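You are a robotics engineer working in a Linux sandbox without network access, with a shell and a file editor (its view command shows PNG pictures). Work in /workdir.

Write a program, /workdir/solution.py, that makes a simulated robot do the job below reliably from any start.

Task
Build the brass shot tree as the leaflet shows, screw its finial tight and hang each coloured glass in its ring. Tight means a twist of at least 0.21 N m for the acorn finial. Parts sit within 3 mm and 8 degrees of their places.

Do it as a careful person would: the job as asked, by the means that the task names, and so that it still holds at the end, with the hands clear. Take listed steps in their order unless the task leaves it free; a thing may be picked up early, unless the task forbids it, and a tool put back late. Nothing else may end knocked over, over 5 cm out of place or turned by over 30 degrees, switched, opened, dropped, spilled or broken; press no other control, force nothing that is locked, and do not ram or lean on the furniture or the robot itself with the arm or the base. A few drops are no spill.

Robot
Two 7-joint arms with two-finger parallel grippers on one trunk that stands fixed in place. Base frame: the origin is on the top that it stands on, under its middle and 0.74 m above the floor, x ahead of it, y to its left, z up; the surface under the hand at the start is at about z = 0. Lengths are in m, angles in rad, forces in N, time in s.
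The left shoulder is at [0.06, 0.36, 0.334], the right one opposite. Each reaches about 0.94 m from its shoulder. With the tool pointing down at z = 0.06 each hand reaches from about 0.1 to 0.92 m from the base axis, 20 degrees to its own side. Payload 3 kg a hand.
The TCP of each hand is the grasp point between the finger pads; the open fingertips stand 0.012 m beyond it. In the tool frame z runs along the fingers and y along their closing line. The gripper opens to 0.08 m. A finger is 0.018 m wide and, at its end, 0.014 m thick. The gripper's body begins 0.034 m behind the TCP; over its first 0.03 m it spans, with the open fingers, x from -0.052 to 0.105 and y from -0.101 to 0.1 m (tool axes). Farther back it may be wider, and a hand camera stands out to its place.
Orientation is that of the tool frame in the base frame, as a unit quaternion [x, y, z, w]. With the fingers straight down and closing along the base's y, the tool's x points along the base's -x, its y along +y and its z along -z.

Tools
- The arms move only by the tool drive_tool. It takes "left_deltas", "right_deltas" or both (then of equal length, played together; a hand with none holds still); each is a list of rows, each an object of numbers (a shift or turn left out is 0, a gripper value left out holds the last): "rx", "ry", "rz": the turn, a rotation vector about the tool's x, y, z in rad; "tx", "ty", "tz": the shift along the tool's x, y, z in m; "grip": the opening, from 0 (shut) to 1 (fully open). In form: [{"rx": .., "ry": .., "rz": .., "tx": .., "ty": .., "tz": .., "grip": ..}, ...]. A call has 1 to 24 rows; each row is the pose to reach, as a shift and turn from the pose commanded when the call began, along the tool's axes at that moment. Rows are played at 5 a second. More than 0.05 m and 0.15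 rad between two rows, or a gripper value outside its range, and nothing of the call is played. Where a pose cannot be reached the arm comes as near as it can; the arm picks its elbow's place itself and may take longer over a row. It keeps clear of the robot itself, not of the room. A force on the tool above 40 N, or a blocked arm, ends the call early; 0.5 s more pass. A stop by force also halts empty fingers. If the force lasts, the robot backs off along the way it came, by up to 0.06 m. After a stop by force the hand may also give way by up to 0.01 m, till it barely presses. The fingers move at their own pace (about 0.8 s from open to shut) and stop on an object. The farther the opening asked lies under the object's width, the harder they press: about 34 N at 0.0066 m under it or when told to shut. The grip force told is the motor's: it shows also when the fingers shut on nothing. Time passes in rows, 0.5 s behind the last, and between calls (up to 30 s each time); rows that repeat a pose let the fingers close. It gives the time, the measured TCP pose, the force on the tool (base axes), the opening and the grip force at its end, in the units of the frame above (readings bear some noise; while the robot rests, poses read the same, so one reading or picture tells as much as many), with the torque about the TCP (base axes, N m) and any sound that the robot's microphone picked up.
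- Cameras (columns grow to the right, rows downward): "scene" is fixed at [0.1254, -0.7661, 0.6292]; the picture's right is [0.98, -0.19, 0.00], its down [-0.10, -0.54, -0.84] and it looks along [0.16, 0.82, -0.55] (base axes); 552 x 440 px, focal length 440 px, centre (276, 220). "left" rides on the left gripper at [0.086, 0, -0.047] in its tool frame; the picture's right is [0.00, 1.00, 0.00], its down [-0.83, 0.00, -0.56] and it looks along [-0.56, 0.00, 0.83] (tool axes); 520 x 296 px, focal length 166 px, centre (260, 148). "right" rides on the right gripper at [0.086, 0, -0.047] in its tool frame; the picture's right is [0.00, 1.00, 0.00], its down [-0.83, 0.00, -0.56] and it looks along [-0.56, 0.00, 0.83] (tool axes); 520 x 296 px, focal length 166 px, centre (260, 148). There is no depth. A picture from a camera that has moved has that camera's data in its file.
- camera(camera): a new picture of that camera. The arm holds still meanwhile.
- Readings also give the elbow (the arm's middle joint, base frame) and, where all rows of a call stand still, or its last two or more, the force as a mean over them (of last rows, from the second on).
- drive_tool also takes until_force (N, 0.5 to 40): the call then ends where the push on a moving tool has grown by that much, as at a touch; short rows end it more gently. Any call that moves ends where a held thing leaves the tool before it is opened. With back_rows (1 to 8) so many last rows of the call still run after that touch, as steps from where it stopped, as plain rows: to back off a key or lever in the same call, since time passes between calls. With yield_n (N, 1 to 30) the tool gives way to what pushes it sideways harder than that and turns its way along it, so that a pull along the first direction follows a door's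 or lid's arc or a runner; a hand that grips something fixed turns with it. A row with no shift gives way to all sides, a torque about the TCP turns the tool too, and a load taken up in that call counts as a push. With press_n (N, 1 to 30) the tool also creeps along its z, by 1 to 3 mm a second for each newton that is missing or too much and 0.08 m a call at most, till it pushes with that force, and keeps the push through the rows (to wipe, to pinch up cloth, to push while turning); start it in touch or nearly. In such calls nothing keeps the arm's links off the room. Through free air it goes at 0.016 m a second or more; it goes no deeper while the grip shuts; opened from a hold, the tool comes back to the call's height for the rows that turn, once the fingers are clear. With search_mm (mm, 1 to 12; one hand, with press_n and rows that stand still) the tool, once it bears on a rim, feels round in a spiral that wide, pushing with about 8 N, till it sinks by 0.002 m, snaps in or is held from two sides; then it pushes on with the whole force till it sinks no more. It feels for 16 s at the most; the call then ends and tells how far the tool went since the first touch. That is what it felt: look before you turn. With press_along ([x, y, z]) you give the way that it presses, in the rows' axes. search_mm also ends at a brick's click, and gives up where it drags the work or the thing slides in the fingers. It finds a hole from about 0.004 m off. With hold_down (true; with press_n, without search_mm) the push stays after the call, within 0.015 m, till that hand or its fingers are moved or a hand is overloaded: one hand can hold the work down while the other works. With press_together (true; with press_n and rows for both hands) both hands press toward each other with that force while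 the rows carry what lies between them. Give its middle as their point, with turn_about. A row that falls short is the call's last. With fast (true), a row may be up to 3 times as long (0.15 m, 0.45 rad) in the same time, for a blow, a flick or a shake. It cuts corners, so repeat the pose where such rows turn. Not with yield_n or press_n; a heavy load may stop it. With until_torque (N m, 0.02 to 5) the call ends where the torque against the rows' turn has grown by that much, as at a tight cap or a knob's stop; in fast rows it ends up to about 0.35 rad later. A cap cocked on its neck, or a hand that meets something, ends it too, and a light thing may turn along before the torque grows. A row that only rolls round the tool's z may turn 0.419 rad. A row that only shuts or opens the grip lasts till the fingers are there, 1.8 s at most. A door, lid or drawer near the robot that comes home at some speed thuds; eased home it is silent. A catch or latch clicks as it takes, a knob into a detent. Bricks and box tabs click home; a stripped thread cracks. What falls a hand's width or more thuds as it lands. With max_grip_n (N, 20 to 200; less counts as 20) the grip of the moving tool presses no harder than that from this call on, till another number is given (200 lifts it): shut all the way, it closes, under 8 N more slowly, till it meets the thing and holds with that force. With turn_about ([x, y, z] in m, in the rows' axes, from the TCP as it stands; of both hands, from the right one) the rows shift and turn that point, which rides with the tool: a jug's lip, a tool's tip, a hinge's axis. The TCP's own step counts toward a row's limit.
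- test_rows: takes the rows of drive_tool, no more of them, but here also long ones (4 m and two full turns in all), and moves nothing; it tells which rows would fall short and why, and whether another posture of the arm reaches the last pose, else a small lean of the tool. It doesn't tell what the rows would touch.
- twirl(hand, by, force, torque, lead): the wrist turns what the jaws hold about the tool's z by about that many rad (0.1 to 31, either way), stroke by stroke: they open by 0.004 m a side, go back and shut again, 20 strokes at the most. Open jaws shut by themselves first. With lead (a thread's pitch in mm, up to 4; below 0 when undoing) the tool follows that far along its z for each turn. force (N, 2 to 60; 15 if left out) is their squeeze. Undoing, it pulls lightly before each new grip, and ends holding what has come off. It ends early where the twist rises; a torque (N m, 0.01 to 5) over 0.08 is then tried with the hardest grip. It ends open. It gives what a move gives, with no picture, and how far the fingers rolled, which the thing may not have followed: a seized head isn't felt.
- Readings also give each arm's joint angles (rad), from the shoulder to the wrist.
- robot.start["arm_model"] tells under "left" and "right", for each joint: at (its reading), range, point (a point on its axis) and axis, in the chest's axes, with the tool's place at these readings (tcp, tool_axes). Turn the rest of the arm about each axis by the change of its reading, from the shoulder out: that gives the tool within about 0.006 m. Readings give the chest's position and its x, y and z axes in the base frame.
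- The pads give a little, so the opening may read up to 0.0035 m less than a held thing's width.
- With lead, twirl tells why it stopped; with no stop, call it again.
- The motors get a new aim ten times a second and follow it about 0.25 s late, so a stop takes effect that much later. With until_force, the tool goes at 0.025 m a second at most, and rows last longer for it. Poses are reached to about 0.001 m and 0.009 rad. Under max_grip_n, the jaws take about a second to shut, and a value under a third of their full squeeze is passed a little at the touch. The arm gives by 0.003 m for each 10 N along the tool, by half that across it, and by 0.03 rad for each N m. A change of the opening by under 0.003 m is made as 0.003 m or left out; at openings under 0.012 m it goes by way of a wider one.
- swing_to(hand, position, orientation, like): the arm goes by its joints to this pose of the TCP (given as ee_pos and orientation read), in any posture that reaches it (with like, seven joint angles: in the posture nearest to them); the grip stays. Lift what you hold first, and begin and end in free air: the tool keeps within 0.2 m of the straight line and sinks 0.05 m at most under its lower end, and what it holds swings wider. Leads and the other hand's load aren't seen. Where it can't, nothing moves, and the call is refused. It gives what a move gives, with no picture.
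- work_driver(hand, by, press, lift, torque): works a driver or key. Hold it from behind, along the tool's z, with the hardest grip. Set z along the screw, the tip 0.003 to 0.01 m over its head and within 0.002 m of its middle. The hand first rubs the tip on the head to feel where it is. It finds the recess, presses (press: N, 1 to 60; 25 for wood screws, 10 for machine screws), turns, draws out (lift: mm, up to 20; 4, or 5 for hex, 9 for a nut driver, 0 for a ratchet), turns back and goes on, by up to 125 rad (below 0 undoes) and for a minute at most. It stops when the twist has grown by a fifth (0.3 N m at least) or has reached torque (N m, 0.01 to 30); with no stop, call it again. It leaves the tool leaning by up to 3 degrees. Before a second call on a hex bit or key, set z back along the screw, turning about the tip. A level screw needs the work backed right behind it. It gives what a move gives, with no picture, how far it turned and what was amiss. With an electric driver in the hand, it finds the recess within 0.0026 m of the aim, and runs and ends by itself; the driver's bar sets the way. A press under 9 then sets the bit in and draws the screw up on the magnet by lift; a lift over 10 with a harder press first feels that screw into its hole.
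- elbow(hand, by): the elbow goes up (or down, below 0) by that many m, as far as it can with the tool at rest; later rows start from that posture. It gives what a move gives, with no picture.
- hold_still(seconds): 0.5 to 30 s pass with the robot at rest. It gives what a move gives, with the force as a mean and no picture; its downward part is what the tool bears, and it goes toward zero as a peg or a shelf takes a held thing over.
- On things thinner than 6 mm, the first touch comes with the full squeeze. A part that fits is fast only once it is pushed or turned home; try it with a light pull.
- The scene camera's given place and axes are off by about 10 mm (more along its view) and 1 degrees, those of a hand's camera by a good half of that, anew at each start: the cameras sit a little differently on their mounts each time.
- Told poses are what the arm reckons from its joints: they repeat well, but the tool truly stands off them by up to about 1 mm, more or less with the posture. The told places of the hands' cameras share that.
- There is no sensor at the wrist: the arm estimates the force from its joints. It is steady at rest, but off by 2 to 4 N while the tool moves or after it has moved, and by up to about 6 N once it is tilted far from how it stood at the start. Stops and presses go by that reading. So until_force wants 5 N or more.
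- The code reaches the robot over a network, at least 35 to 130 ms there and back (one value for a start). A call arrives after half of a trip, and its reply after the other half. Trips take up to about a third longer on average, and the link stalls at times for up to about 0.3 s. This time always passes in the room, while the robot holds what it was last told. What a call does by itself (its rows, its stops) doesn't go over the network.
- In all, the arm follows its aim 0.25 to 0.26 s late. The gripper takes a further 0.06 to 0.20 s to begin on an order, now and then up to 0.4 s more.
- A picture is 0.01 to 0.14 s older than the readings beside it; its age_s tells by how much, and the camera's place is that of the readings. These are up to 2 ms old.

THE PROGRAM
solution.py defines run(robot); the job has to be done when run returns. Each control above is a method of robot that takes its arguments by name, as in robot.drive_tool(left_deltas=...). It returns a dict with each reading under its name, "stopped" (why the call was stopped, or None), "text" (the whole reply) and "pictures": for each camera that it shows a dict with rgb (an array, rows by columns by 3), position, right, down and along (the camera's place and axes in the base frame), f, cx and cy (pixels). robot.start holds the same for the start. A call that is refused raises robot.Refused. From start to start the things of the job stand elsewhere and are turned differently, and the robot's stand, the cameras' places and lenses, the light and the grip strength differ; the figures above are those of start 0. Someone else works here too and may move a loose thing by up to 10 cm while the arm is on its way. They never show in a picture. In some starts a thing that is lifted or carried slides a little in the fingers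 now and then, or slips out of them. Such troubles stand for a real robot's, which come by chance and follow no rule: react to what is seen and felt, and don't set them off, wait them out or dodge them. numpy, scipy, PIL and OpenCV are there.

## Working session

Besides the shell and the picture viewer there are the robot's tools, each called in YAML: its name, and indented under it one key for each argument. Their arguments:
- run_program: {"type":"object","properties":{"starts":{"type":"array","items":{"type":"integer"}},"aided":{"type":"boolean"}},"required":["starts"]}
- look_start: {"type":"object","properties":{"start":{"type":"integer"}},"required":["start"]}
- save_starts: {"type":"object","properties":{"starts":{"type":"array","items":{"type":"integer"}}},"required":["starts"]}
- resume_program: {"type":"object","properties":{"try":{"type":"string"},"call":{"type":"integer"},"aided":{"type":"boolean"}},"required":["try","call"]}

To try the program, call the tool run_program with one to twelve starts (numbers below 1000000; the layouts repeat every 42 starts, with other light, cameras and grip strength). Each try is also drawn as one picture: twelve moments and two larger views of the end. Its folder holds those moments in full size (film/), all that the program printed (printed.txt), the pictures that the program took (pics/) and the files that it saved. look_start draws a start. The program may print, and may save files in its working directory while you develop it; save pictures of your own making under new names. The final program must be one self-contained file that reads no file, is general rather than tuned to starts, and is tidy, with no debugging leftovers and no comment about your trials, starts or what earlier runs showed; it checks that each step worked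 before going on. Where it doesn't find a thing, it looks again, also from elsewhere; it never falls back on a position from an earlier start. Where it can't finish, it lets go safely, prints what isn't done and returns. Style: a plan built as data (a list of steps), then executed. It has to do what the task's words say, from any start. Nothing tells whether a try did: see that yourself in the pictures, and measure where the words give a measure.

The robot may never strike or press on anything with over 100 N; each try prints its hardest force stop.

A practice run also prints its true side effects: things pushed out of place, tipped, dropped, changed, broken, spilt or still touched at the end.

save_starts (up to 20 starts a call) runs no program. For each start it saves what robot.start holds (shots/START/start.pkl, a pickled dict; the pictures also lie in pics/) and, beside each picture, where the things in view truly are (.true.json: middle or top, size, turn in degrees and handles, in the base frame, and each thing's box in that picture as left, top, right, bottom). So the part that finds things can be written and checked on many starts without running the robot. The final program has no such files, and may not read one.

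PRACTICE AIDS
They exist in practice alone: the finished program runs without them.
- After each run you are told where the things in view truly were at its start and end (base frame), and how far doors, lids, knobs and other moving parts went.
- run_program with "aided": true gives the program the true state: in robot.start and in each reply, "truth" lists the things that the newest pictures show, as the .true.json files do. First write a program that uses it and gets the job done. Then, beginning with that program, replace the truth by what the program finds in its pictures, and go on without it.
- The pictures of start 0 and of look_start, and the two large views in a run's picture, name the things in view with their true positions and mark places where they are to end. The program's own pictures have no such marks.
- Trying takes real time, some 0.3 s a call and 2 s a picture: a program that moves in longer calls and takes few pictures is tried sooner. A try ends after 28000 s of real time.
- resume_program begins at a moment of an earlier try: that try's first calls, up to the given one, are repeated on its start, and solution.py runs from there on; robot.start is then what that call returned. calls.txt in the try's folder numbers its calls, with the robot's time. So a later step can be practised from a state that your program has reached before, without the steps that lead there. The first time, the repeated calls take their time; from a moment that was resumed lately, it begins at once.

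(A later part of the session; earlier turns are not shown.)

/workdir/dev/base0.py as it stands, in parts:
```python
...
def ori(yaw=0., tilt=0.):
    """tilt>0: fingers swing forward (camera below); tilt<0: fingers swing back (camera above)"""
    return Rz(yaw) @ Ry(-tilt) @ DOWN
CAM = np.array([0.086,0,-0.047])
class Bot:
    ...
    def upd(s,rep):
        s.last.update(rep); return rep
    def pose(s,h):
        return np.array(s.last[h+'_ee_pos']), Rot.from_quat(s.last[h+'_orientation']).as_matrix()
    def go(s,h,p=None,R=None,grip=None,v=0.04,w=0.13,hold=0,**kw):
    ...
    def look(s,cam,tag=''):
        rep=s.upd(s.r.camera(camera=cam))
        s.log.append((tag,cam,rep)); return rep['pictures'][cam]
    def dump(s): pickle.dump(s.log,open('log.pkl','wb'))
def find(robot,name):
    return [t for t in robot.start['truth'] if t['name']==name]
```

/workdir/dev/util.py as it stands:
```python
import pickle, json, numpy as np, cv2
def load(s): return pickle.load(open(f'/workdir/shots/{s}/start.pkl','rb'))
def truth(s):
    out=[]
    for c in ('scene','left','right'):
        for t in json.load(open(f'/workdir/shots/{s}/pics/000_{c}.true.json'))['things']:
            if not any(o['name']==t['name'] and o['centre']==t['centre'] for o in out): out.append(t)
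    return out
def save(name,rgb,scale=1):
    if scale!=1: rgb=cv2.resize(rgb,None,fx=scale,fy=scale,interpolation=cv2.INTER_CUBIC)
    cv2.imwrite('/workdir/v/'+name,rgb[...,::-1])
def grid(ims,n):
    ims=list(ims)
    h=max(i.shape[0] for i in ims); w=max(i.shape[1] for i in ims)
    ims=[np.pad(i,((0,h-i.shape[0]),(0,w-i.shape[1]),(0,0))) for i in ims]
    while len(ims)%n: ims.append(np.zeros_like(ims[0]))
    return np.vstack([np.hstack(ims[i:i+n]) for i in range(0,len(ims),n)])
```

View /workdir/v/a.png

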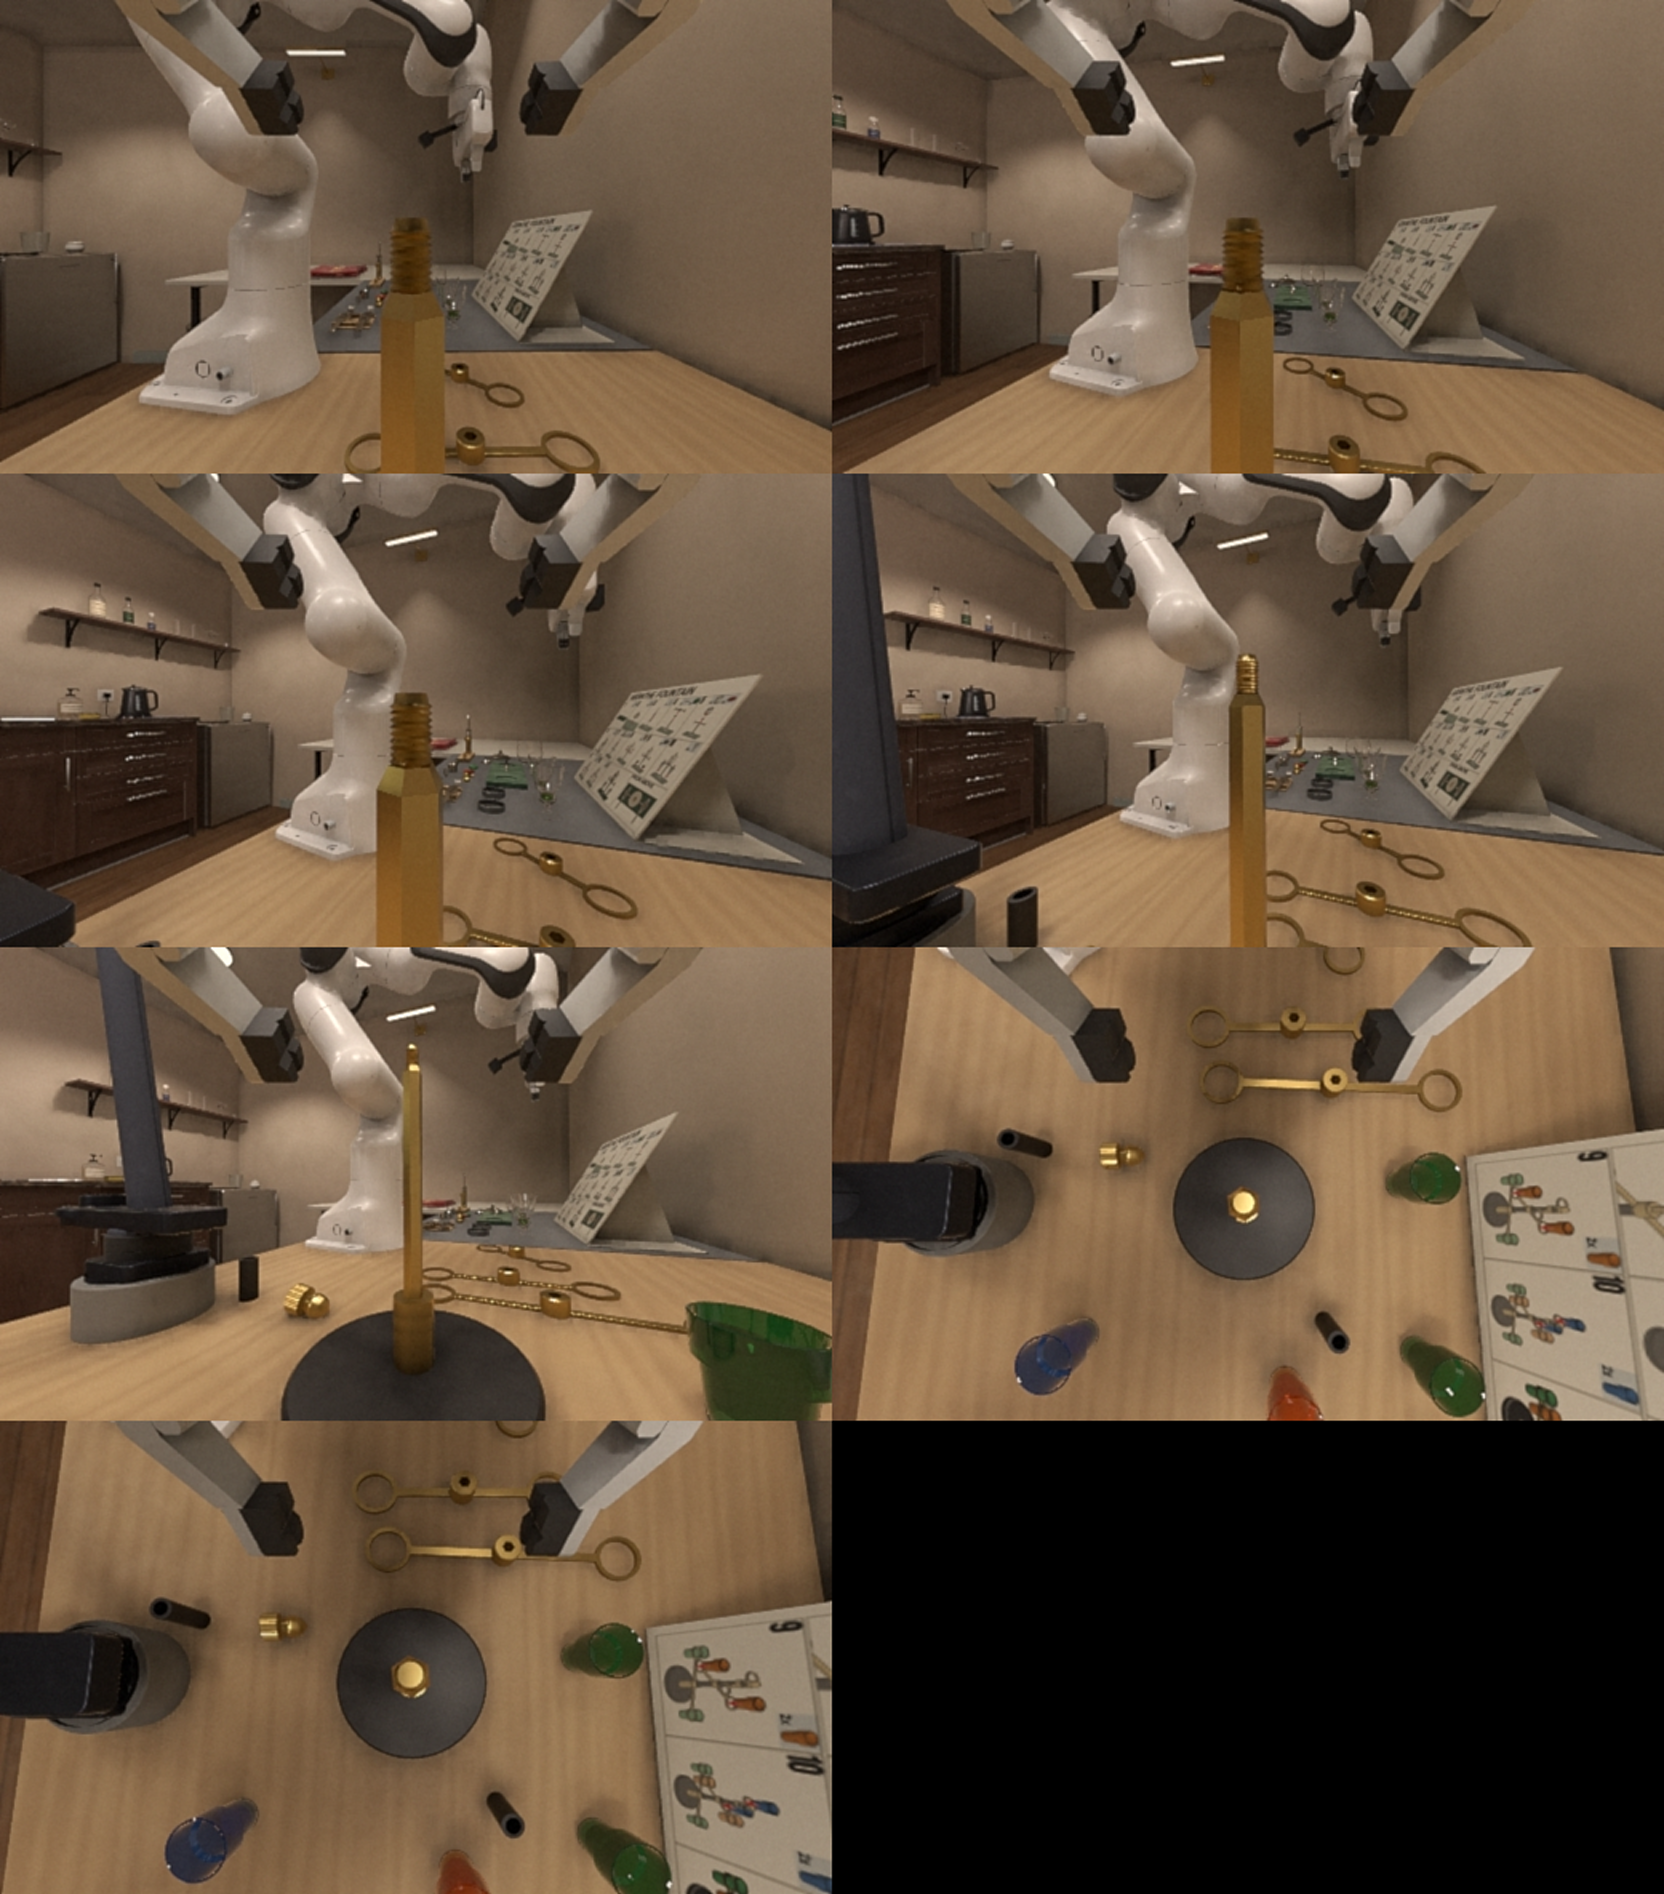

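View /workdir/v/b.png

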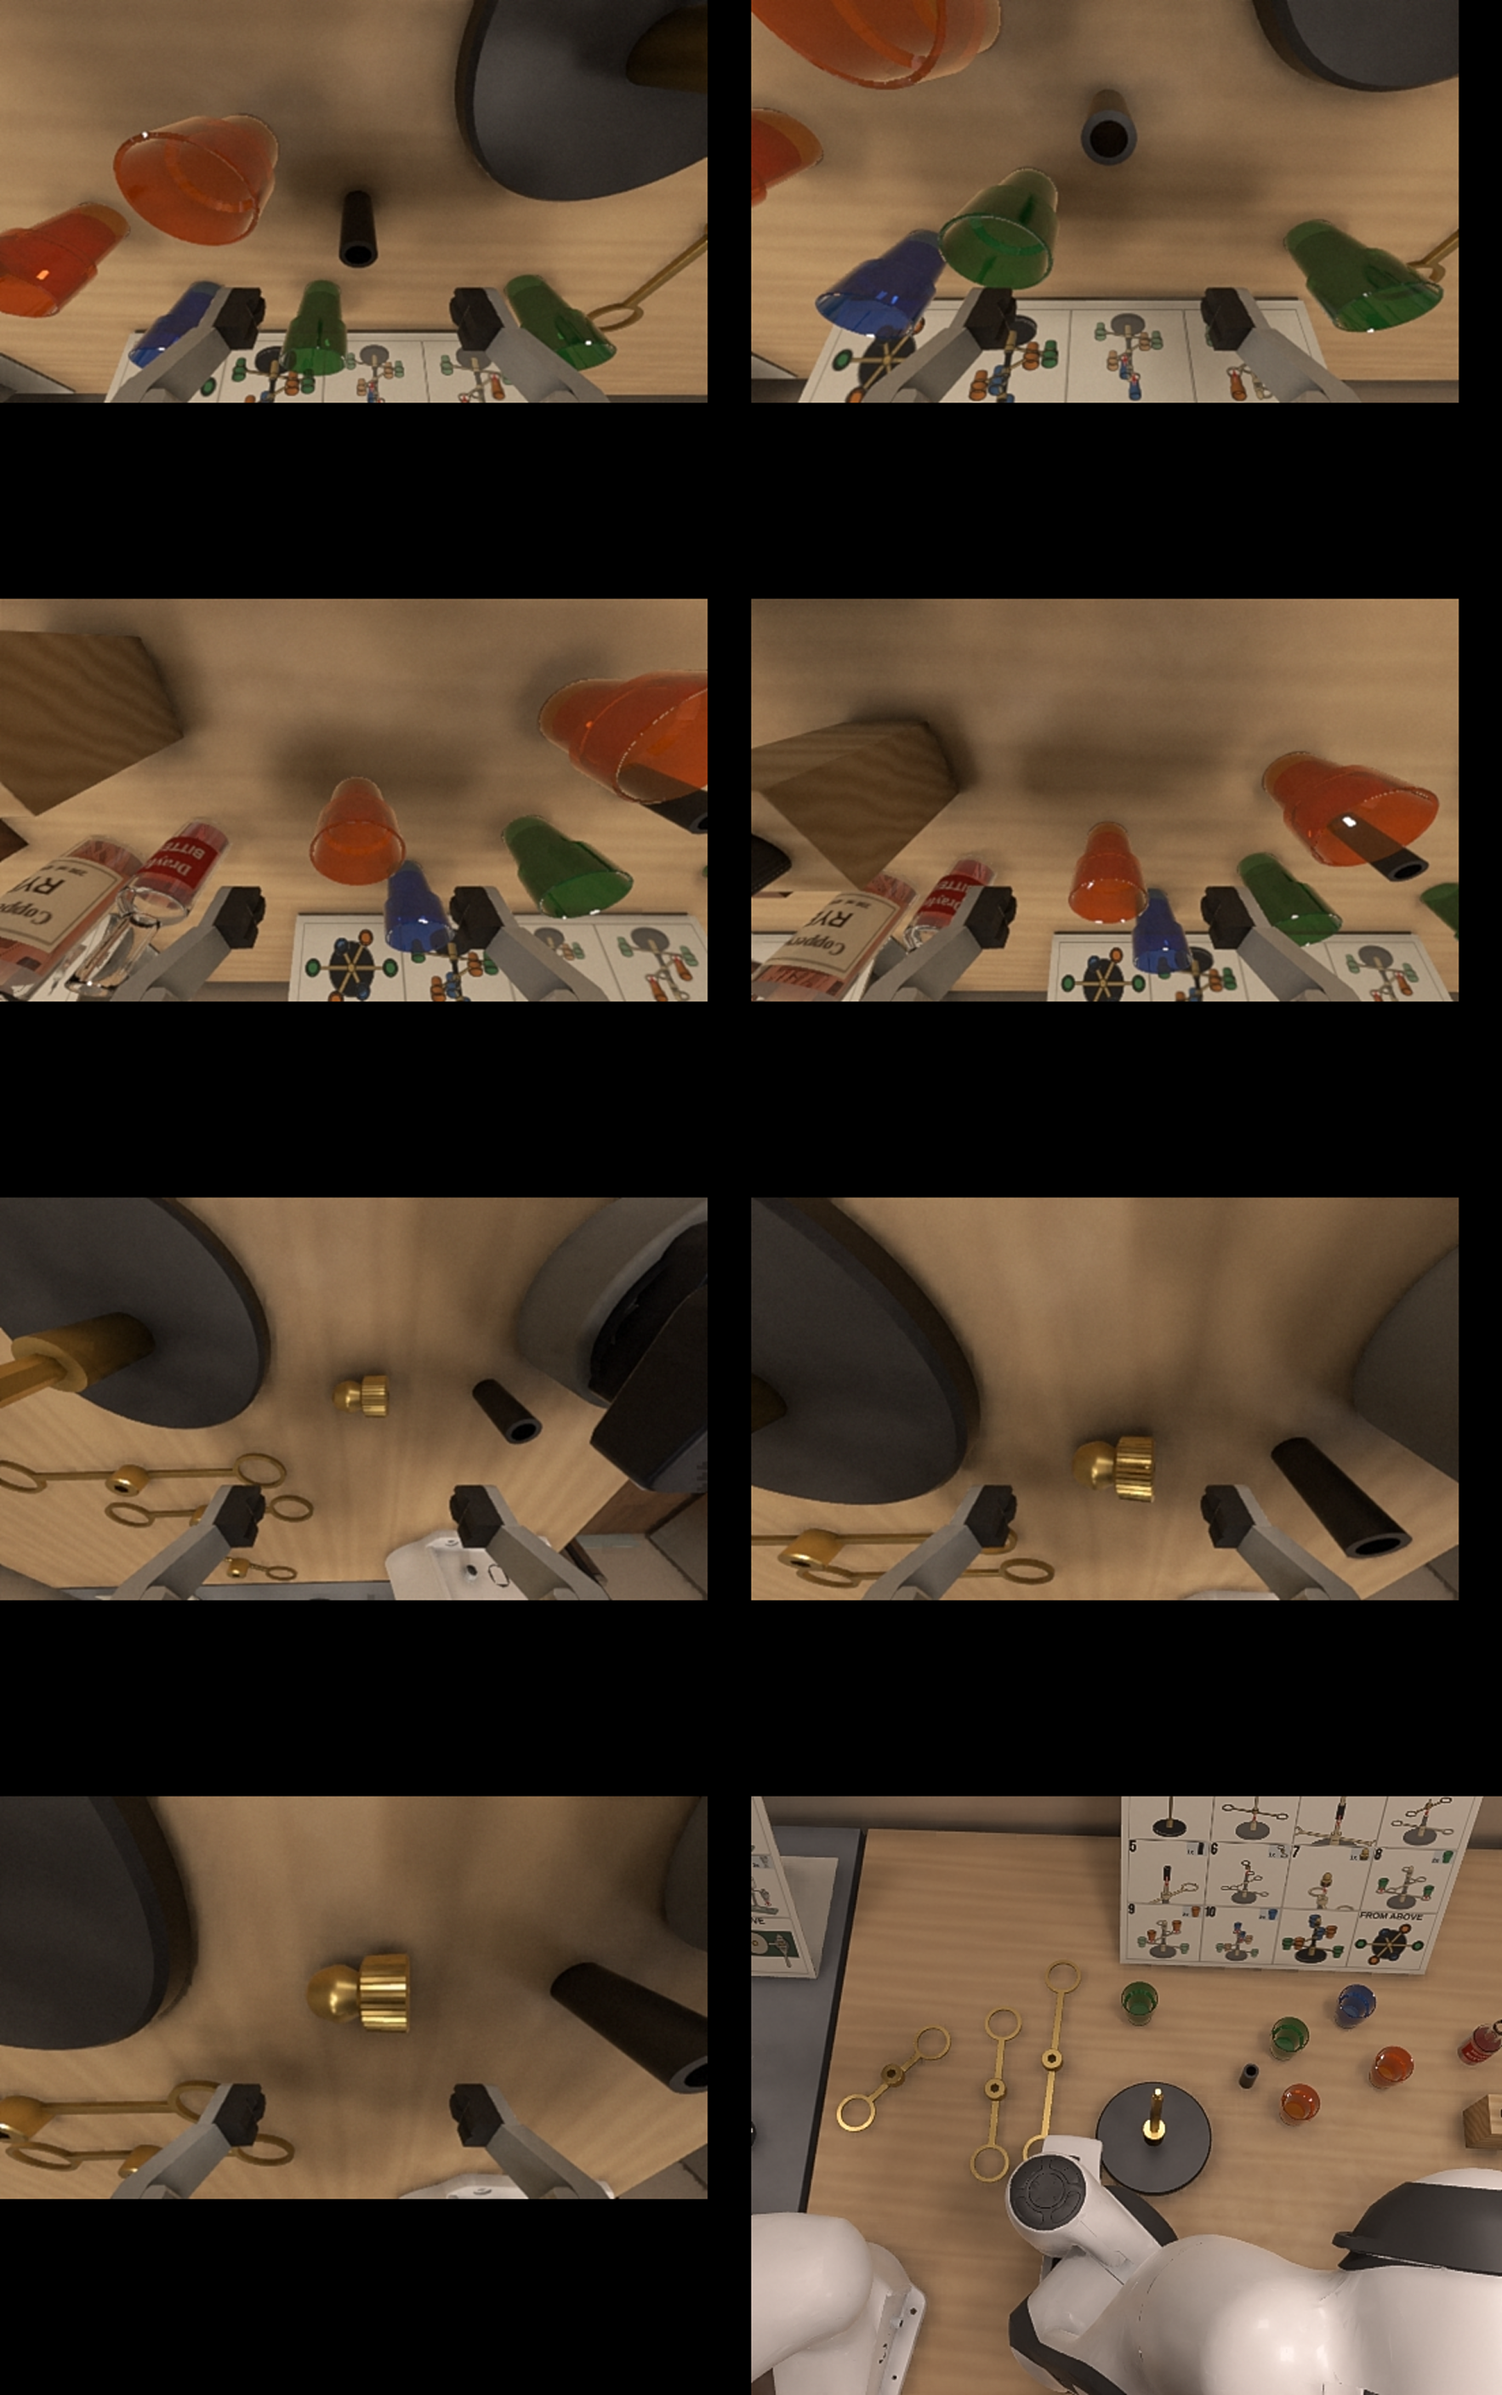

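```bash
cd /workdir/dev; cat > ba0.py <<'E'
from util import *
from scipy.spatial.transform import Rotation as Rot
from scipy.optimize import least_squares
import time
def told(p):
    R=np.column_stack([p['right'],p['down'],p['along']]); U,_,V=np.linalg.svd(R); return np.array(p['position']),U@V
def feats(p):
    g=cv2.cvtColor(p['rgb'],cv2.COLOR_RGB2GRAY); g=cv2.resize(g,None,fx=2,fy=2,interpolation=cv2.INTER_CUBIC)
    m=np.full(g.shape,255,np.uint8); m[400:,140:900]=0
    k,d=cv2.SIFT_create(1500,contrastThreshold=0.02,enable_precise_upscale=True).detectAndCompute(g,m)
    d=np.sqrt(d/d.sum(1,keepdims=True))
    return (np.array([q.pt for q in k])+0.5)/2,d
def calib(P,off=0.0,verbose=True,freef=False):
    F=[feats(p) for p in P]; T=[told(p) for p in P]
    M=[]
    for i in range(len(P)):
        for j in range(i):
            S=F[i][1]@F[j][1].T; a=S.argmax(1); b=S.argmax(0); ss=np.sort(S,1)
            ok=(b[a]==np.arange(len(a)))&(np.sqrt(2-2*ss[:,-1].clip(max=1))<0.8*np.sqrt(2-2*ss[:,-2].clip(max=1)))
            for k in np.where(ok)[0]: M.append((i,j,*F[i][0][k],*F[j][0][a[k]]))
    M=np.array(M); I=M[:,0].astype(int); J=M[:,1].astype(int)
    C=np.array([t[0] for t in T]); R=np.array([t[1] for t in T]); f0=P[0]['f']
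    def res(x,sel):
        f=f0+(x[6] if freef else 0)
        Cc=C+R@x[:3]; Rc=R@Rot.from_rotvec(x[3:6]).as_matrix()
        u=lambda q:np.column_stack([(q[:,0]-260+off)/f,(q[:,1]-148+off)/f,np.ones(len(q))])
        a=np.einsum('nij,nj->ni',Rc[I[sel]],u(M[sel,2:4])); b=np.einsum('nij,nj->ni',Rc[J[sel]],u(M[sel,4:6]))
        t=Cc[J[sel]]-Cc[I[sel]]
        e=np.einsum('ni,ni->n',t,np.cross(a,b))
        ga=np.einsum('nij,ni->nj',Rc[I[sel]],np.cross(b,t))[:,:2]; gb=np.einsum('nij,ni->nj',Rc[J[sel]],np.cross(t,a))[:,:2]
        return f*e/np.sqrt((ga**2).sum(1)+(gb**2).sum(1))
    x=np.zeros(7); al=np.ones(len(M),bool)
    for th in (8,3,1.2,0.8):
        sel=np.abs(res(x,al))<th
        r=least_squares(lambda x:np.r_[res(x,sel),x[:3]/0.02,x[3:6]/0.05,x[6]/10],x,loss='soft_l1',f_scale=th/4); x=r.x
    sd=np.sqrt(np.diag(np.linalg.inv(r.jac.T@r.jac)))*np.std(res(x,sel))
    if verbose: print(len(M),sel.sum(),'rms %.2f'%np.std(res(x,sel)),np.round(x[:3]*1e3,2),np.round(np.degrees(x[3:6]),2),np.round(x[6],2),'sd',np.round(sd[:3]*1e3,2),np.round(np.degrees(sd[3:6]),2))
    return x
if __name__=='__main__':
    L=pickle.load(open('../runs/006_start3/log.pkl','rb'))
    P=[r['pictures'][c] for t,c,r in L if c=='right']
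    L5=pickle.load(open('../runs/005_start3/log.pkl','rb'))
    P5=[r['pictures'][c] for t,c,r in L5 if c=='right']
    t=time.time()
    calib(P[:6]); print(time.time()-t); calib(P[:6],freef=True); calib(P[:13]); calib(P[:13],freef=True); calib(P[:13]+P5); calib(P[:13]+P5,freef=True);calib(P[:13]+P5,off=0.5,freef=True); calib(P[6:13]+P5)
    for t,c,r in L[:8]:
        p=r['pictures'][c]; C,R=told(p); Rt=Rot.from_quat(r['right_orientation']).as_matrix()
        print(np.round(Rt.T@(C-r['right_ee_pos']),4),np.round(Rot.from_matrix(Rt.T@R).as_euler('xyz',degrees=True),2))
E
python3 ba0.py
```

```text
1983 1477 rms 0.23 [-1.7  -2.    3.55] [ 0.09 -0.52  0.34] 0.0 sd [0.21 0.17 0.11] [0.03 0.03 0.02]
1.5699374675750732
1983 1485 rms 0.23 [-1.84 -1.81  6.01] [ 0.14 -0.49  0.31] -1.14 sd [0.14 0.13 0.18] [0.02 0.02 0.02]
5769 3545 rms 0.33 [-0.61 -0.31  3.41] [ 0.37 -0.57  0.14] 0.0 sd [0.17 0.16 0.12] [0.02 0.02 0.02]
5769 3548 rms 0.32 [-0.95 -0.29  7.39] [ 0.4  -0.53  0.15] -1.88 sd [0.17 0.16 0.37] [0.03 0.02 0.02]
14502 8180 rms 0.30 [-0.05 -2.59  2.45] [-0.03 -0.68  0.19] 0.0 sd [0.06 0.07 0.06] [0.01 0.01 0.  ]
14502 8182 rms 0.30 [-0.08 -2.6   2.63] [-0.03 -0.68  0.19] -0.13 sd [0.06 0.07 0.11] [0.01 0.01 0.  ]
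14502 8141 rms 0.30 [-0.58 -3.16  3.71] [ 0.05 -0.75  0.18] -0.51 sd [0.06 0.07 0.11] [0.01 0.01 0.  ]
8145 4730 rms 0.31 [ 0.67 -1.77  1.5 ] [ 0.03 -0.72  0.18] 0.0 sd [0.11 0.14 0.18] [0.01 0.01 0.  ]Traceback (most recent call last):
  File "/workdir/dev/ba0.py", line 47, in <module>
    p=r['pictures'][c]; C,R=told(p); Rt=Rot.from_quat(r['right_orientation']).as_matrix()
                                                      ~^^^^^^^^^^^^^^^^^^^^^
KeyError: 'right_orientation'
```

```bash
cd /workdir/dev; cat >> util.py <<'E'
from scipy.spatial.transform import Rotation as Rot
def camof(p,x=None):
    R=np.column_stack([p['right'],p['down'],p['along']]); U,_,V=np.linalg.svd(R); R=U@V; C=np.array(p['position'])
    if x is not None: x=np.array(x); C=C+R@x[:3]; R=R@Rot.from_rotvec(x[3:6]).as_matrix()
    return C,R
def proj(p,X,x=None):
    C,R=camof(p,x); q=(np.asarray(X)-C)@R
    return np.stack([p['cx']+p['f']*q[...,0]/q[...,2],p['cy']+p['f']*q[...,1]/q[...,2]],-1)
def rect(p,O,ex,ey,w,h,res,x=None,gridmm=5,gain=1.0):
    u=np.arange(w[0],w[1],res); v=np.arange(h[1],h[0],-res)
    X=np.array(O)+u[None,:,None]*np.array(ex)+v[:,None,None]*np.array(ey)
    q=(proj(p,X,x)-0.5).astype(np.float32)
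    im=cv2.remap(p['rgb'],q[...,0],q[...,1],cv2.INTER_CUBIC); im=np.clip(im*gain,0,255).astype(np.uint8)
    if gridmm:
        ov=im.copy()
        for g in range(int(np.ceil(w[0]*1e3/gridmm)),int(w[1]*1e3/gridmm)+1):
            c=int(round((g*gridmm/1e3-w[0])/res)); cv2.line(ov,(c,0),(c,im.shape[0]),(0,255,255),1); cv2.putText(im,str(g*gridmm),(c-8,im.shape[0]-4),0,0.35,(255,255,255),1)
        for g in range(int(np.ceil(h[0]*1e3/gridmm)),int(h[1]*1e3/gridmm)+1):
            c=int(round((h[1]-g*gridmm/1e3)/res)); cv2.line(ov,(0,c),(im.shape[1],c),(0,255,255),1); cv2.putText(im,str(g*gridmm),(2,c+3),0,0.35,(255,255,255),1)
        im=cv2.addWeighted(im,0.75,ov,0.25,0)
    return im
def side(p,O,w,h,res,x=None,**k):
    C,R=camof(p,x); d=np.array(O)-C; d[2]=0; d/=np.linalg.norm(d)
    return rect(p,O,[d[1],-d[0],0],[0,0,1],w,h,res,x,**k)
E
python3 -c "
from util import *
L=pickle.load(open('../runs/006_start3/log.pkl','rb'))
P=[r['pictures'][c] for t,c,r in L]
x=[-0.0003,-0.0025,0.0027,*np.radians([-0.03,-0.68,0.19])]
S=[.279,-.005,0]
ims=[side(P[i],S,(-.015,.015),(.18,.222),0.00007,x,gridmm=2) for i in (6,8)]
ims+=[side(P[10],S,(-.02,.02),(0,.07),0.00012,x,gridmm=5,gain=1.5)]
ims+=[side(P[10],[.379,.133,0],(-.03,.03),(-.01,.04),0.00014,x,gridmm=5,gain=1.5)]
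ims+=[side(P[10],[.151,.05,0],(-.03,.03),(-.01,.04),0.00014,x,gridmm=5,gain=1.5)]
ims+=[rect(P[19],[.151,.05,0.013],[1,0,0],[0,1,0],(-.03,.03),(-.03,.03),0.00014,x,gridmm=5,gain=1.2)]
ims+=[rect(P[14],[.363,-.126,0.046],[1,0,0],[0,1,0],(-.015,.015),(-.015,.015),0.00007,x,gridmm=2,gain=2)]
ims+=[rect(P[12],[.279,-.005,0.197],[1,0,0],[0,1,0],(-.015,.015),(-.015,.015),0.00007,x,gridmm=2,gain=1)]
save('a.png',grid(ims,4))
"
```

```text
(no output)
```

View /workdir/v/a.png

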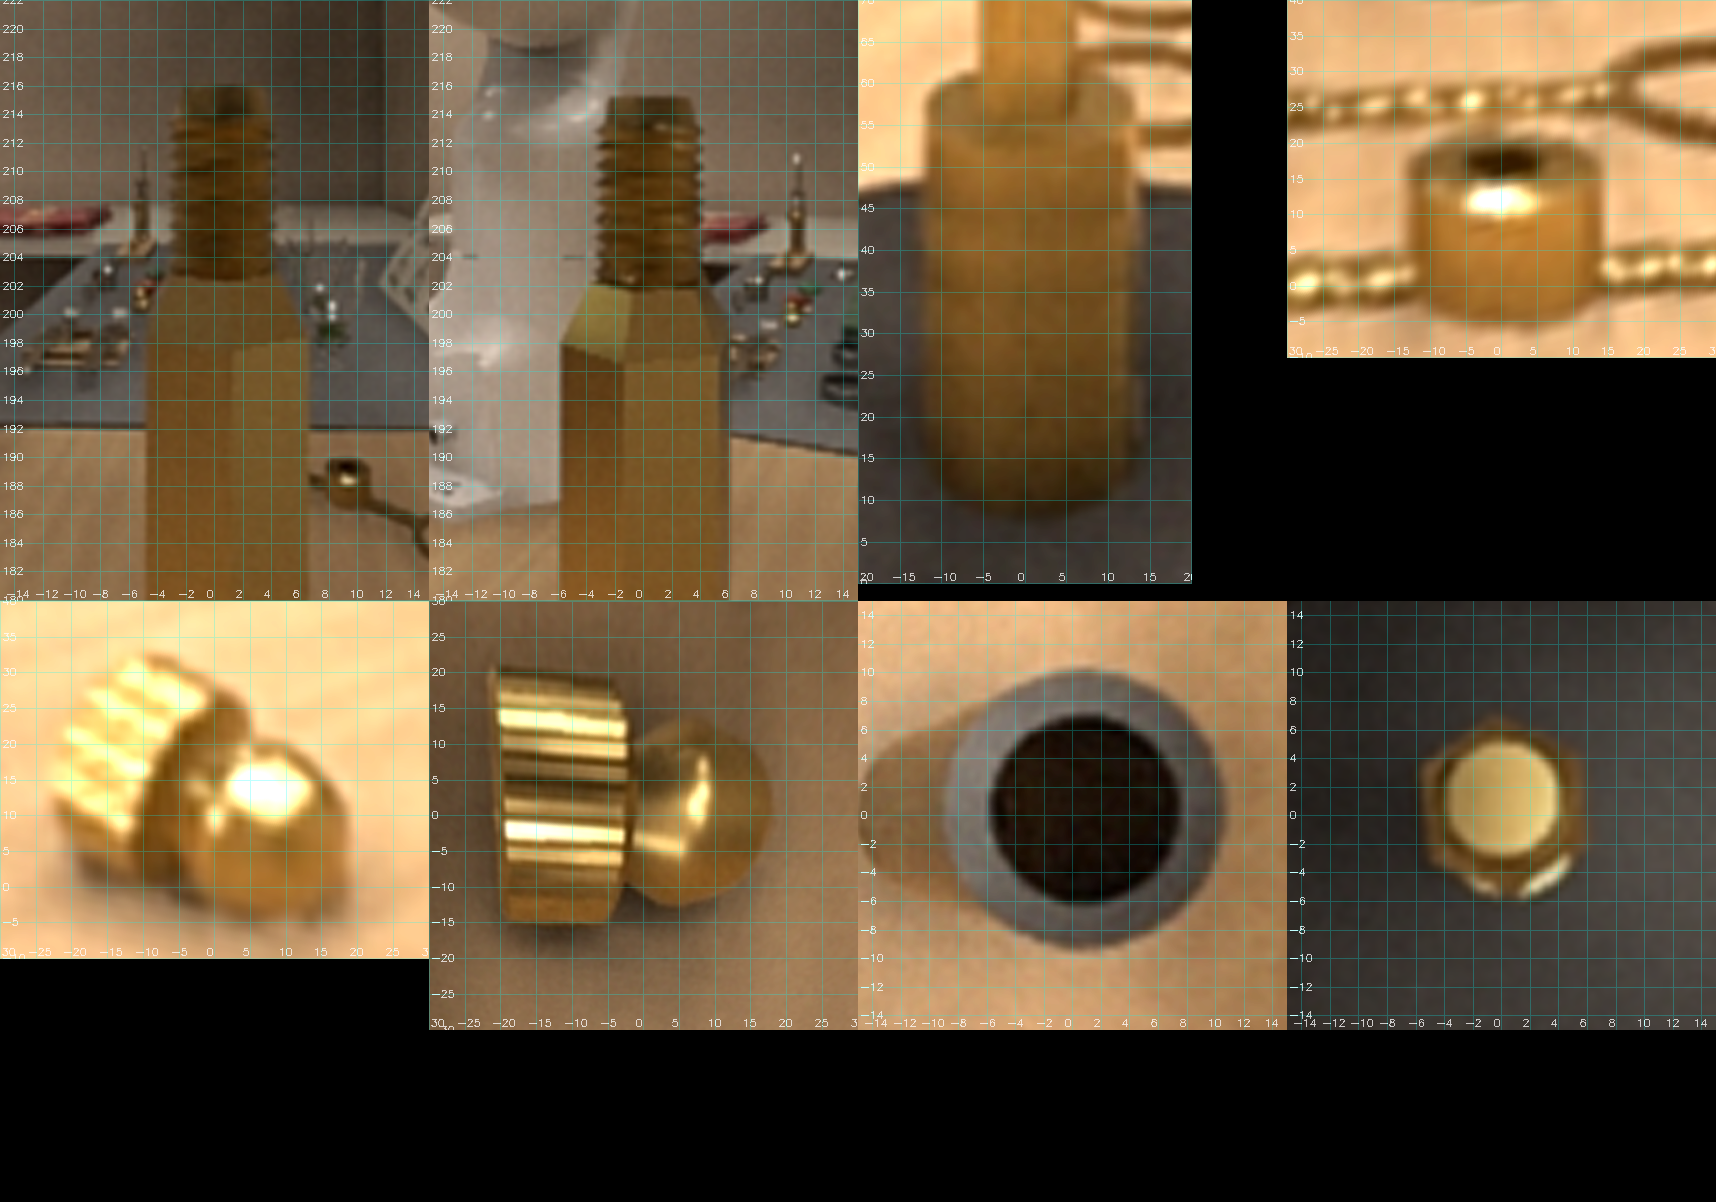

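```bash
cd /workdir; cat >> dev/base0.py <<'E'
def campose(P,yaw,tilt):
    R=ori(yaw,tilt); return np.array(P)-R@CAM,R
def tr(b,name):
    return [(t['centre'],t['yaw'],t['tilt']) for t in b.last['truth'] if name in t['name']]
def snd(rep):
    ex=[l for l in rep['text'].split('\n') if not l.startswith(('left_','right_','chest','clock','left joints','right joints'))]
    if ex: print('   >>',ex)
E
sed -i "s/        return rep\n    def look/XX/" dev/base0.py
python3 - <<'E'
s=open('/workdir/dev/base0.py').read()
s=s.replace("        return rep\n    def look","        snd(rep); return rep\n    def look")
open('/workdir/dev/base0.py','w').write(s)
E
cat > dev/e3.py <<'E'
def run(robot):
    b=Bot(robot)
    st=find(robot,'tree stand')[0]; S=np.array(st['centre']); sy=np.radians(st['yaw'])
    a=find(robot,'long tree arm')[0]; A=np.array(a['centre']); ay=np.radians(a['yaw'])
    b.go('right',[0.4,-0.25,0.35],ori(1.57,0.5))
    b.go('right',*campose([S[0]+0.1,S[1]-0.25,0.2],1.9,np.radians(50)))
    b.go('left',[A[0],A[1],0.1],ori(ay),grip=0.045); b.look('left'); print(tr(b,'long'))
    A=np.array(tr(b,'long')[0][0])
    b.go('left',[A[0],A[1],0.015],ori(ay))
    b.go('left',grip=0,hold=5); b.look('left','held'); print(tr(b,'long'))
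    b.go('left',[A[0],A[1],0.25]); print(b.upd(robot.hold_still(seconds=1))['left_contact_force'])
    b.look('left','held'); print(tr(b,'long'))
    b.go('left',[S[0],S[1],0.25],ori(sy))
    b.go('left',[S[0],S[1],0.235]); b.look('left'); b.look('right'); print(tr(b,'long'))
    b.go('left',[S[0],S[1],0.215],until_force=5); b.look('left'); b.look('right'); print(tr(b,'long'),tr(b,'stand'))
    b.go('left',[S[0],S[1],0.19],until_force=6); b.look('left'); b.look('right'); print(tr(b,'long'),tr(b,'stand'))
    b.go('left',grip=0.04,hold=5); b.look('right'); print(tr(b,'long'),tr(b,'stand'))
    b.go('left',[S[0],S[1],0.3]); b.look('right'); print(tr(b,'long'),tr(b,'stand'))
    b.dump()
E
cat dev/base0.py dev/e3.py > solution.py
```

```text
(no output)
```

run_program:
  starts: [3]
  aided: true

```text
start 3: the program ran to its end; ended at 26 s after 24 calls; force stops 0; side effects: none; picture: runs/007_start3/film.png
truly, at the start (base frame, m): tree stand middle [0.279, -0.005, 0.108], turned -84.0 degrees; long tree arm middle [0.379, 0.133, 0.009], turned -2.0 degrees; spacer sleeve middle [0.056, 0.06, 0.023], turned 155.0 degrees; green shooter glass middle [0.453, 0.02, 0.029], turned -34.0 degrees; green shooter glass middle [0.459, -0.157, 0.029], turned 46.0 degrees; medium tree arm middle [0.335, 0.205, 0.009], turned 0.0 degrees; spacer sleeve middle [0.363, -0.126, 0.023], turned -109.0 degrees; orange shooter glass middle [0.377, -0.305, 0.029], turned -46.0 degrees; orange shooter glass middle [0.321, -0.186, 0.029], turned -157.0 degrees; short tree arm middle [0.349, 0.344, 0.009], turned 139.0 degrees; blue shooter glass middle [0.46, -0.262, 0.029], turned 106.0 degrees; blue shooter glass middle [0.111, -0.136, 0.029], turned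 131.0 degrees; acorn finial middle [0.151, 0.05, 0.012], turned 57.0 degrees; shot tree leaflet middle [0.624, -0.16, 0.133], turned -90.0 degrees; absinthe glass middle [0.37, 0.545, 0.053], turned -90.0 degrees; red dasher bottle middle [0.415, -0.425, 0.05], turned -90.0 degrees
truly, at the end (base frame, m): tree stand middle [0.279, -0.005, 0.108], turned -84.0 degrees; long tree arm middle [0.279, -0.005, 0.067], turned -84.0 degrees; spacer sleeve middle [0.056, 0.06, 0.023], turned 155.0 degrees; green shooter glass middle [0.453, 0.02, 0.029], turned -34.0 degrees; green shooter glass middle [0.459, -0.157, 0.029], turned 46.0 degrees; medium tree arm middle [0.335, 0.205, 0.009], turned 0.0 degrees; spacer sleeve middle [0.363, -0.126, 0.023], turned -109.0 degrees; orange shooter glass middle [0.377, -0.305, 0.029], turned -46.0 degrees; orange shooter glass middle [0.321, -0.186, 0.029], turned -157.0 degrees; short tree arm middle [0.349, 0.344, 0.009], turned 139.0 degrees; blue shooter glass middle [0.46, -0.262, 0.029], turned 106.0 degrees; blue shooter glass middle [0.111, -0.136, 0.029], turned 131.0 degrees; acorn finial middle [0.151, 0.05, 0.012], turned 57.0 degrees; shot tree leaflet middle [0.624, -0.16, 0.133], turned -90.0 degrees; red dasher bottle middle [0.415, -0.425, 0.05], turned -90.0 degrees; pump holder middle [0.31, -0.435, 0.039], turned -90.0 degrees
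right go [ 0.4  -0.25  0.35] err mm [-0.3 -0.5  0.4] deg [-0.06 -0.08  0.03] F [1.8, -1.3, 0.9] gap 0.08 0.0 stop None t 3.2
right go [ 0.3495 -0.1686  0.2357] err mm [-0.4 -0.1 -0.3] deg [-0.15 -0.17 -0.08] F [2.2, -3.3, 2.0] gap 0.08 0.1 stop None t 4.6
left go [0.379 0.133 0.1  ] err mm [1.  0.4 0.7] deg [-0.11  0.12  0.05] F [-2.0, -0.7, -0.2] gap 0.0449 0.2 stop None t 7.3
[([0.379, 0.133, 0.009], -2.0, 0)]
left go [0.379 0.133 0.015] err mm [0.8 0.3 0.5] deg [-0.11  0.12  0.17] F [-0.7, 0.6, 0.7] gap 0.0449 0.1 stop None t 8.6
left go [0.379 0.133 0.015] err mm [-0.1 -0.4  0.3] deg [-0.11  0.12  0.05] F [-1.3, 0.8, 0.8] gap 0.0277 26.9 stop None t 11.4
[([0.378, 0.132, 0.009], -2.0, 0)]
left go [0.379 0.133 0.25 ] err mm [-0.4  0.1 -0.1] deg [0.   0.23 0.05] F [0.1, -0.8, -1.8] gap 0.0277 26.8 stop None t 13.3
[0.4, -0.8, -1.6]
[([0.378, 0.133, 0.244], -2.0, 0)]
left go [ 0.279 -0.005  0.25 ] err mm [ 0.1 -0.4 -0.1] deg [-0.18  0.32  0.  ] F [-0.2, 0.1, -1.4] gap 0.0277 26.7 stop None t 17.9
left go [ 0.279 -0.005  0.235] err mm [-0.1 -0.8  0.5] deg [-0.16 -0.01  0.16] F [-0.5, -0.2, -1.5] gap 0.0277 26.6 stop None t 18.7
[([0.279, -0.005, 0.229], -84.0, 0)]
left go [ 0.279 -0.005  0.215] err mm [ 0.1 -0.5  0.6] deg [-0.24 -0.09  0.16] F [-0.7, 0.3, -1.2] gap 0.0277 27.5 stop None t 20.3
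[([0.279, -0.005, 0.205], -84.0, 0)] [([0.279, -0.005, 0.108], -84.0, 0)]
left go [ 0.279 -0.005  0.19 ] err mm [ 0.1 -0.4  0.6] deg [-0.24 -0.09  0.16] F [-0.4, 0.0, -1.8] gap 0.0277 26.6 stop None t 22.1
[([0.279, -0.005, 0.181], -84.0, 0)] [([0.279, -0.005, 0.108], -84.0, 0)]
left go [ 0.279 -0.005  0.19 ] err mm [ 0.1 -0.4  0.6] deg [-0.24 -0.09  0.16] F [-0.1, 0.3, 0.2] gap 0.0398 0.2 stop None t 24.3
   >> ['heard: thud']
[([0.279, -0.005, 0.067], -84.0, 0)] [([0.279, -0.005, 0.108], -84.0, 0)]
left go [ 0.279 -0.005  0.3  ] err mm [-0.3 -0.1  0. ] deg [-0.24 -0.09  0.16] F [0.6, -0.5, -1.5] gap 0.0398 0.0 stop None t 25.5
[([0.279, -0.005, 0.067], -84.0, 0)] [([0.279, -0.005, 0.108], -84.0, 0)]
```

```bash
cd /workdir/dev; cat > show.py <<'E'
import sys
from util import *
run=sys.argv[1]; import glob
d=glob.glob(f'../runs/{run}*')[0]
L=pickle.load(open(d+'/log.pkl','rb'))
idx=eval(sys.argv[2]) if len(sys.argv)>2 else range(len(L))
n=int(sys.argv[3]) if len(sys.argv)>3 else 3
sc=float(sys.argv[4]) if len(sys.argv)>4 else 1
ims=[]
for i in idx:
    t,c,r=L[i]; p=r['pictures'][c] if 'pictures' in r else r; im=p['rgb'].copy()
    if c!='scene' and p['down'][2]>0: im=im[::-1,::-1].copy()
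    cv2.putText(im,f'{i} {c} {t}',(4,14),0,0.45,(255,255,0),1); ims.append(im)
save('a.png',grid(ims,n),sc)
E
python3 show.py 007
```

```text
(no output)
```

View /workdir/v/a.png

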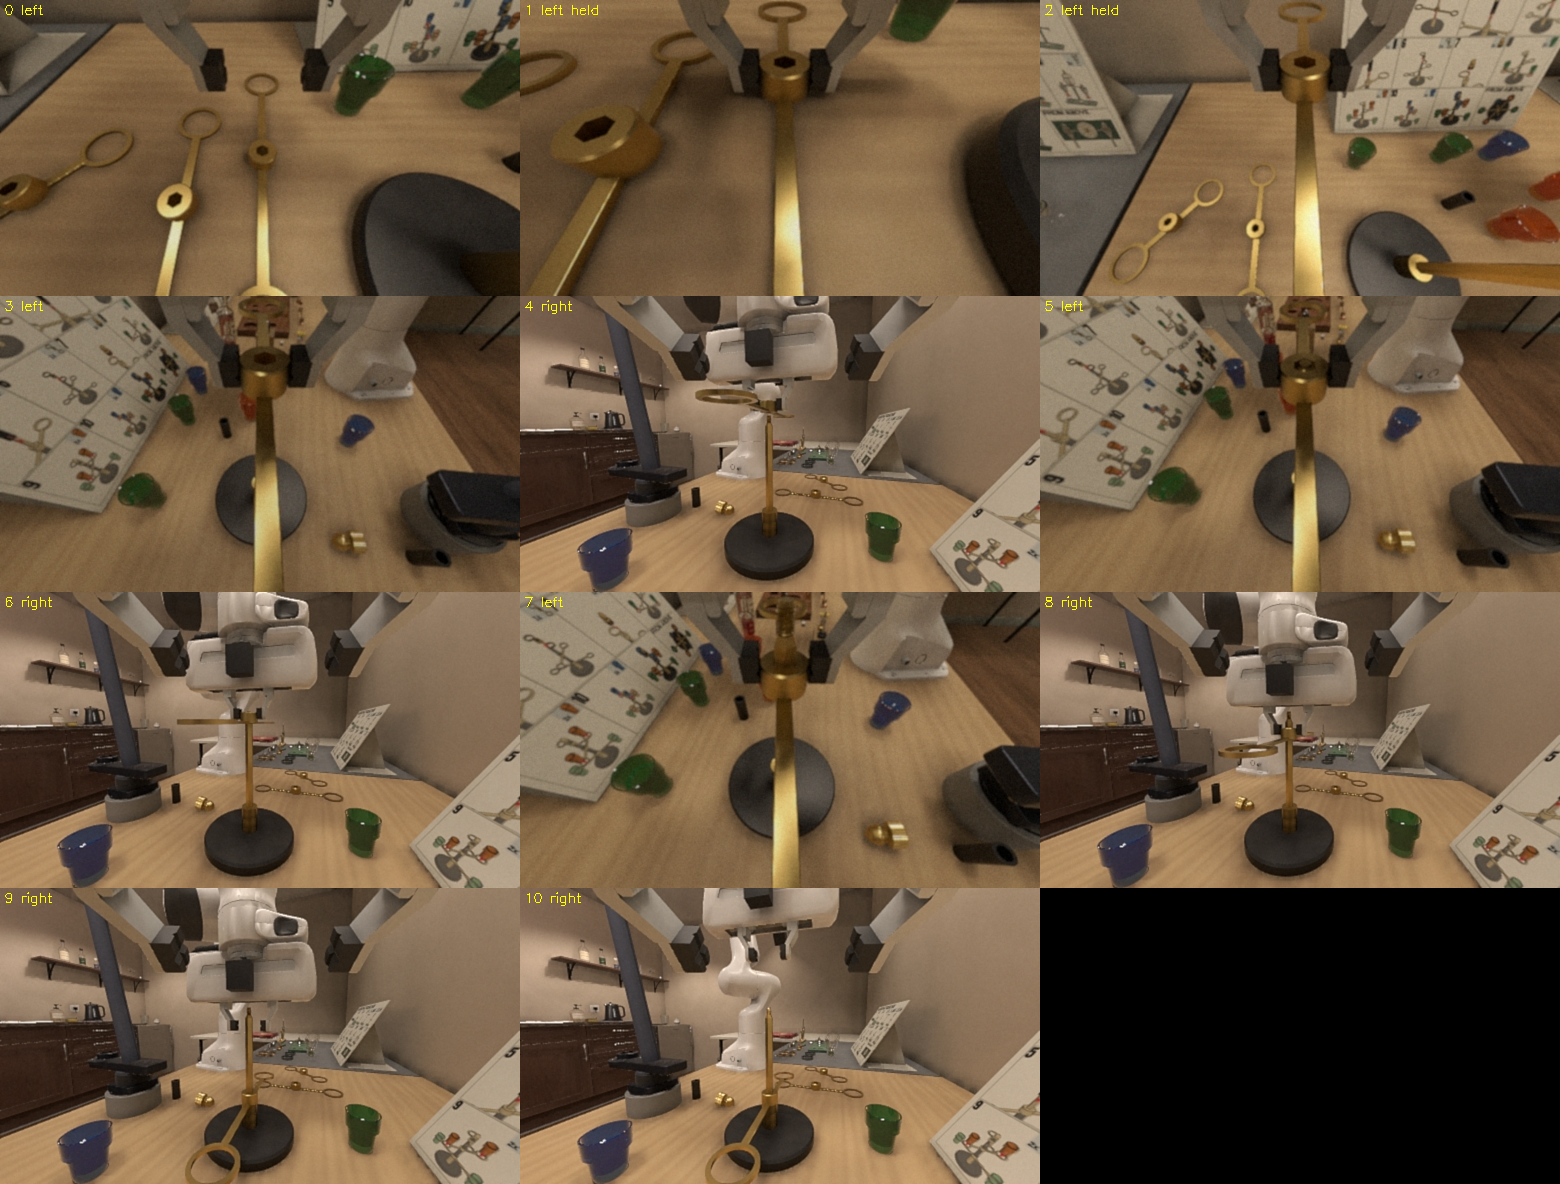

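```bash
cd /workdir; cat > dev/e4.py <<'E'
def run(robot):
    b=Bot(robot)
    st=find(robot,'tree stand')[0]; S=np.array(st['centre'])
    b.go('right',[0.4,-0.35,0.35])
    out=[]
    pts=[(0,0),(-0.02,0),(-0.026,0),(-0.032,0),(-0.038,0),(-0.046,0),(-0.054,0),(-0.062,0),(0.02,0),(0.03,0),(0.045,0),(0.06,0),(0.075,0),(0.09,0),(0.102,0),(0.11,0),(0.09,0.018),(0.09,0.026),(0.05,0.016),(0,0.07),(0,0.09),(0,0.1),(0,0.108),(-0.02,0.08),(-0.028,0.08),(-0.034,0.06),(0,-0.07),(0,-0.09),(0,-0.1),(0,-0.108)]
    R=ori(-0.6,0)
    b.go('left',[S[0],S[1],0.3],R)
    for x,y in pts:
        p=S-R@np.array([x,y,0])
        b.go('left',[p[0],p[1],0.24]); b.go('left',[p[0],p[1],0.197])
        rep=b.go('left',[p[0],p[1],0.11],until_force=5)
        z=rep['left_ee_pos'][2]
        out.append((x,y,round(z-0.216,4),rep['left_contact_force'],rep['stopped']))
        b.go('left',[p[0],p[1],0.24])
    b.look('scene'); print(tr(b,'stand'))
    for o in out: print(o)
E
cat dev/base0.py dev/e4.py > solution.py
```

```text
(no output)
```

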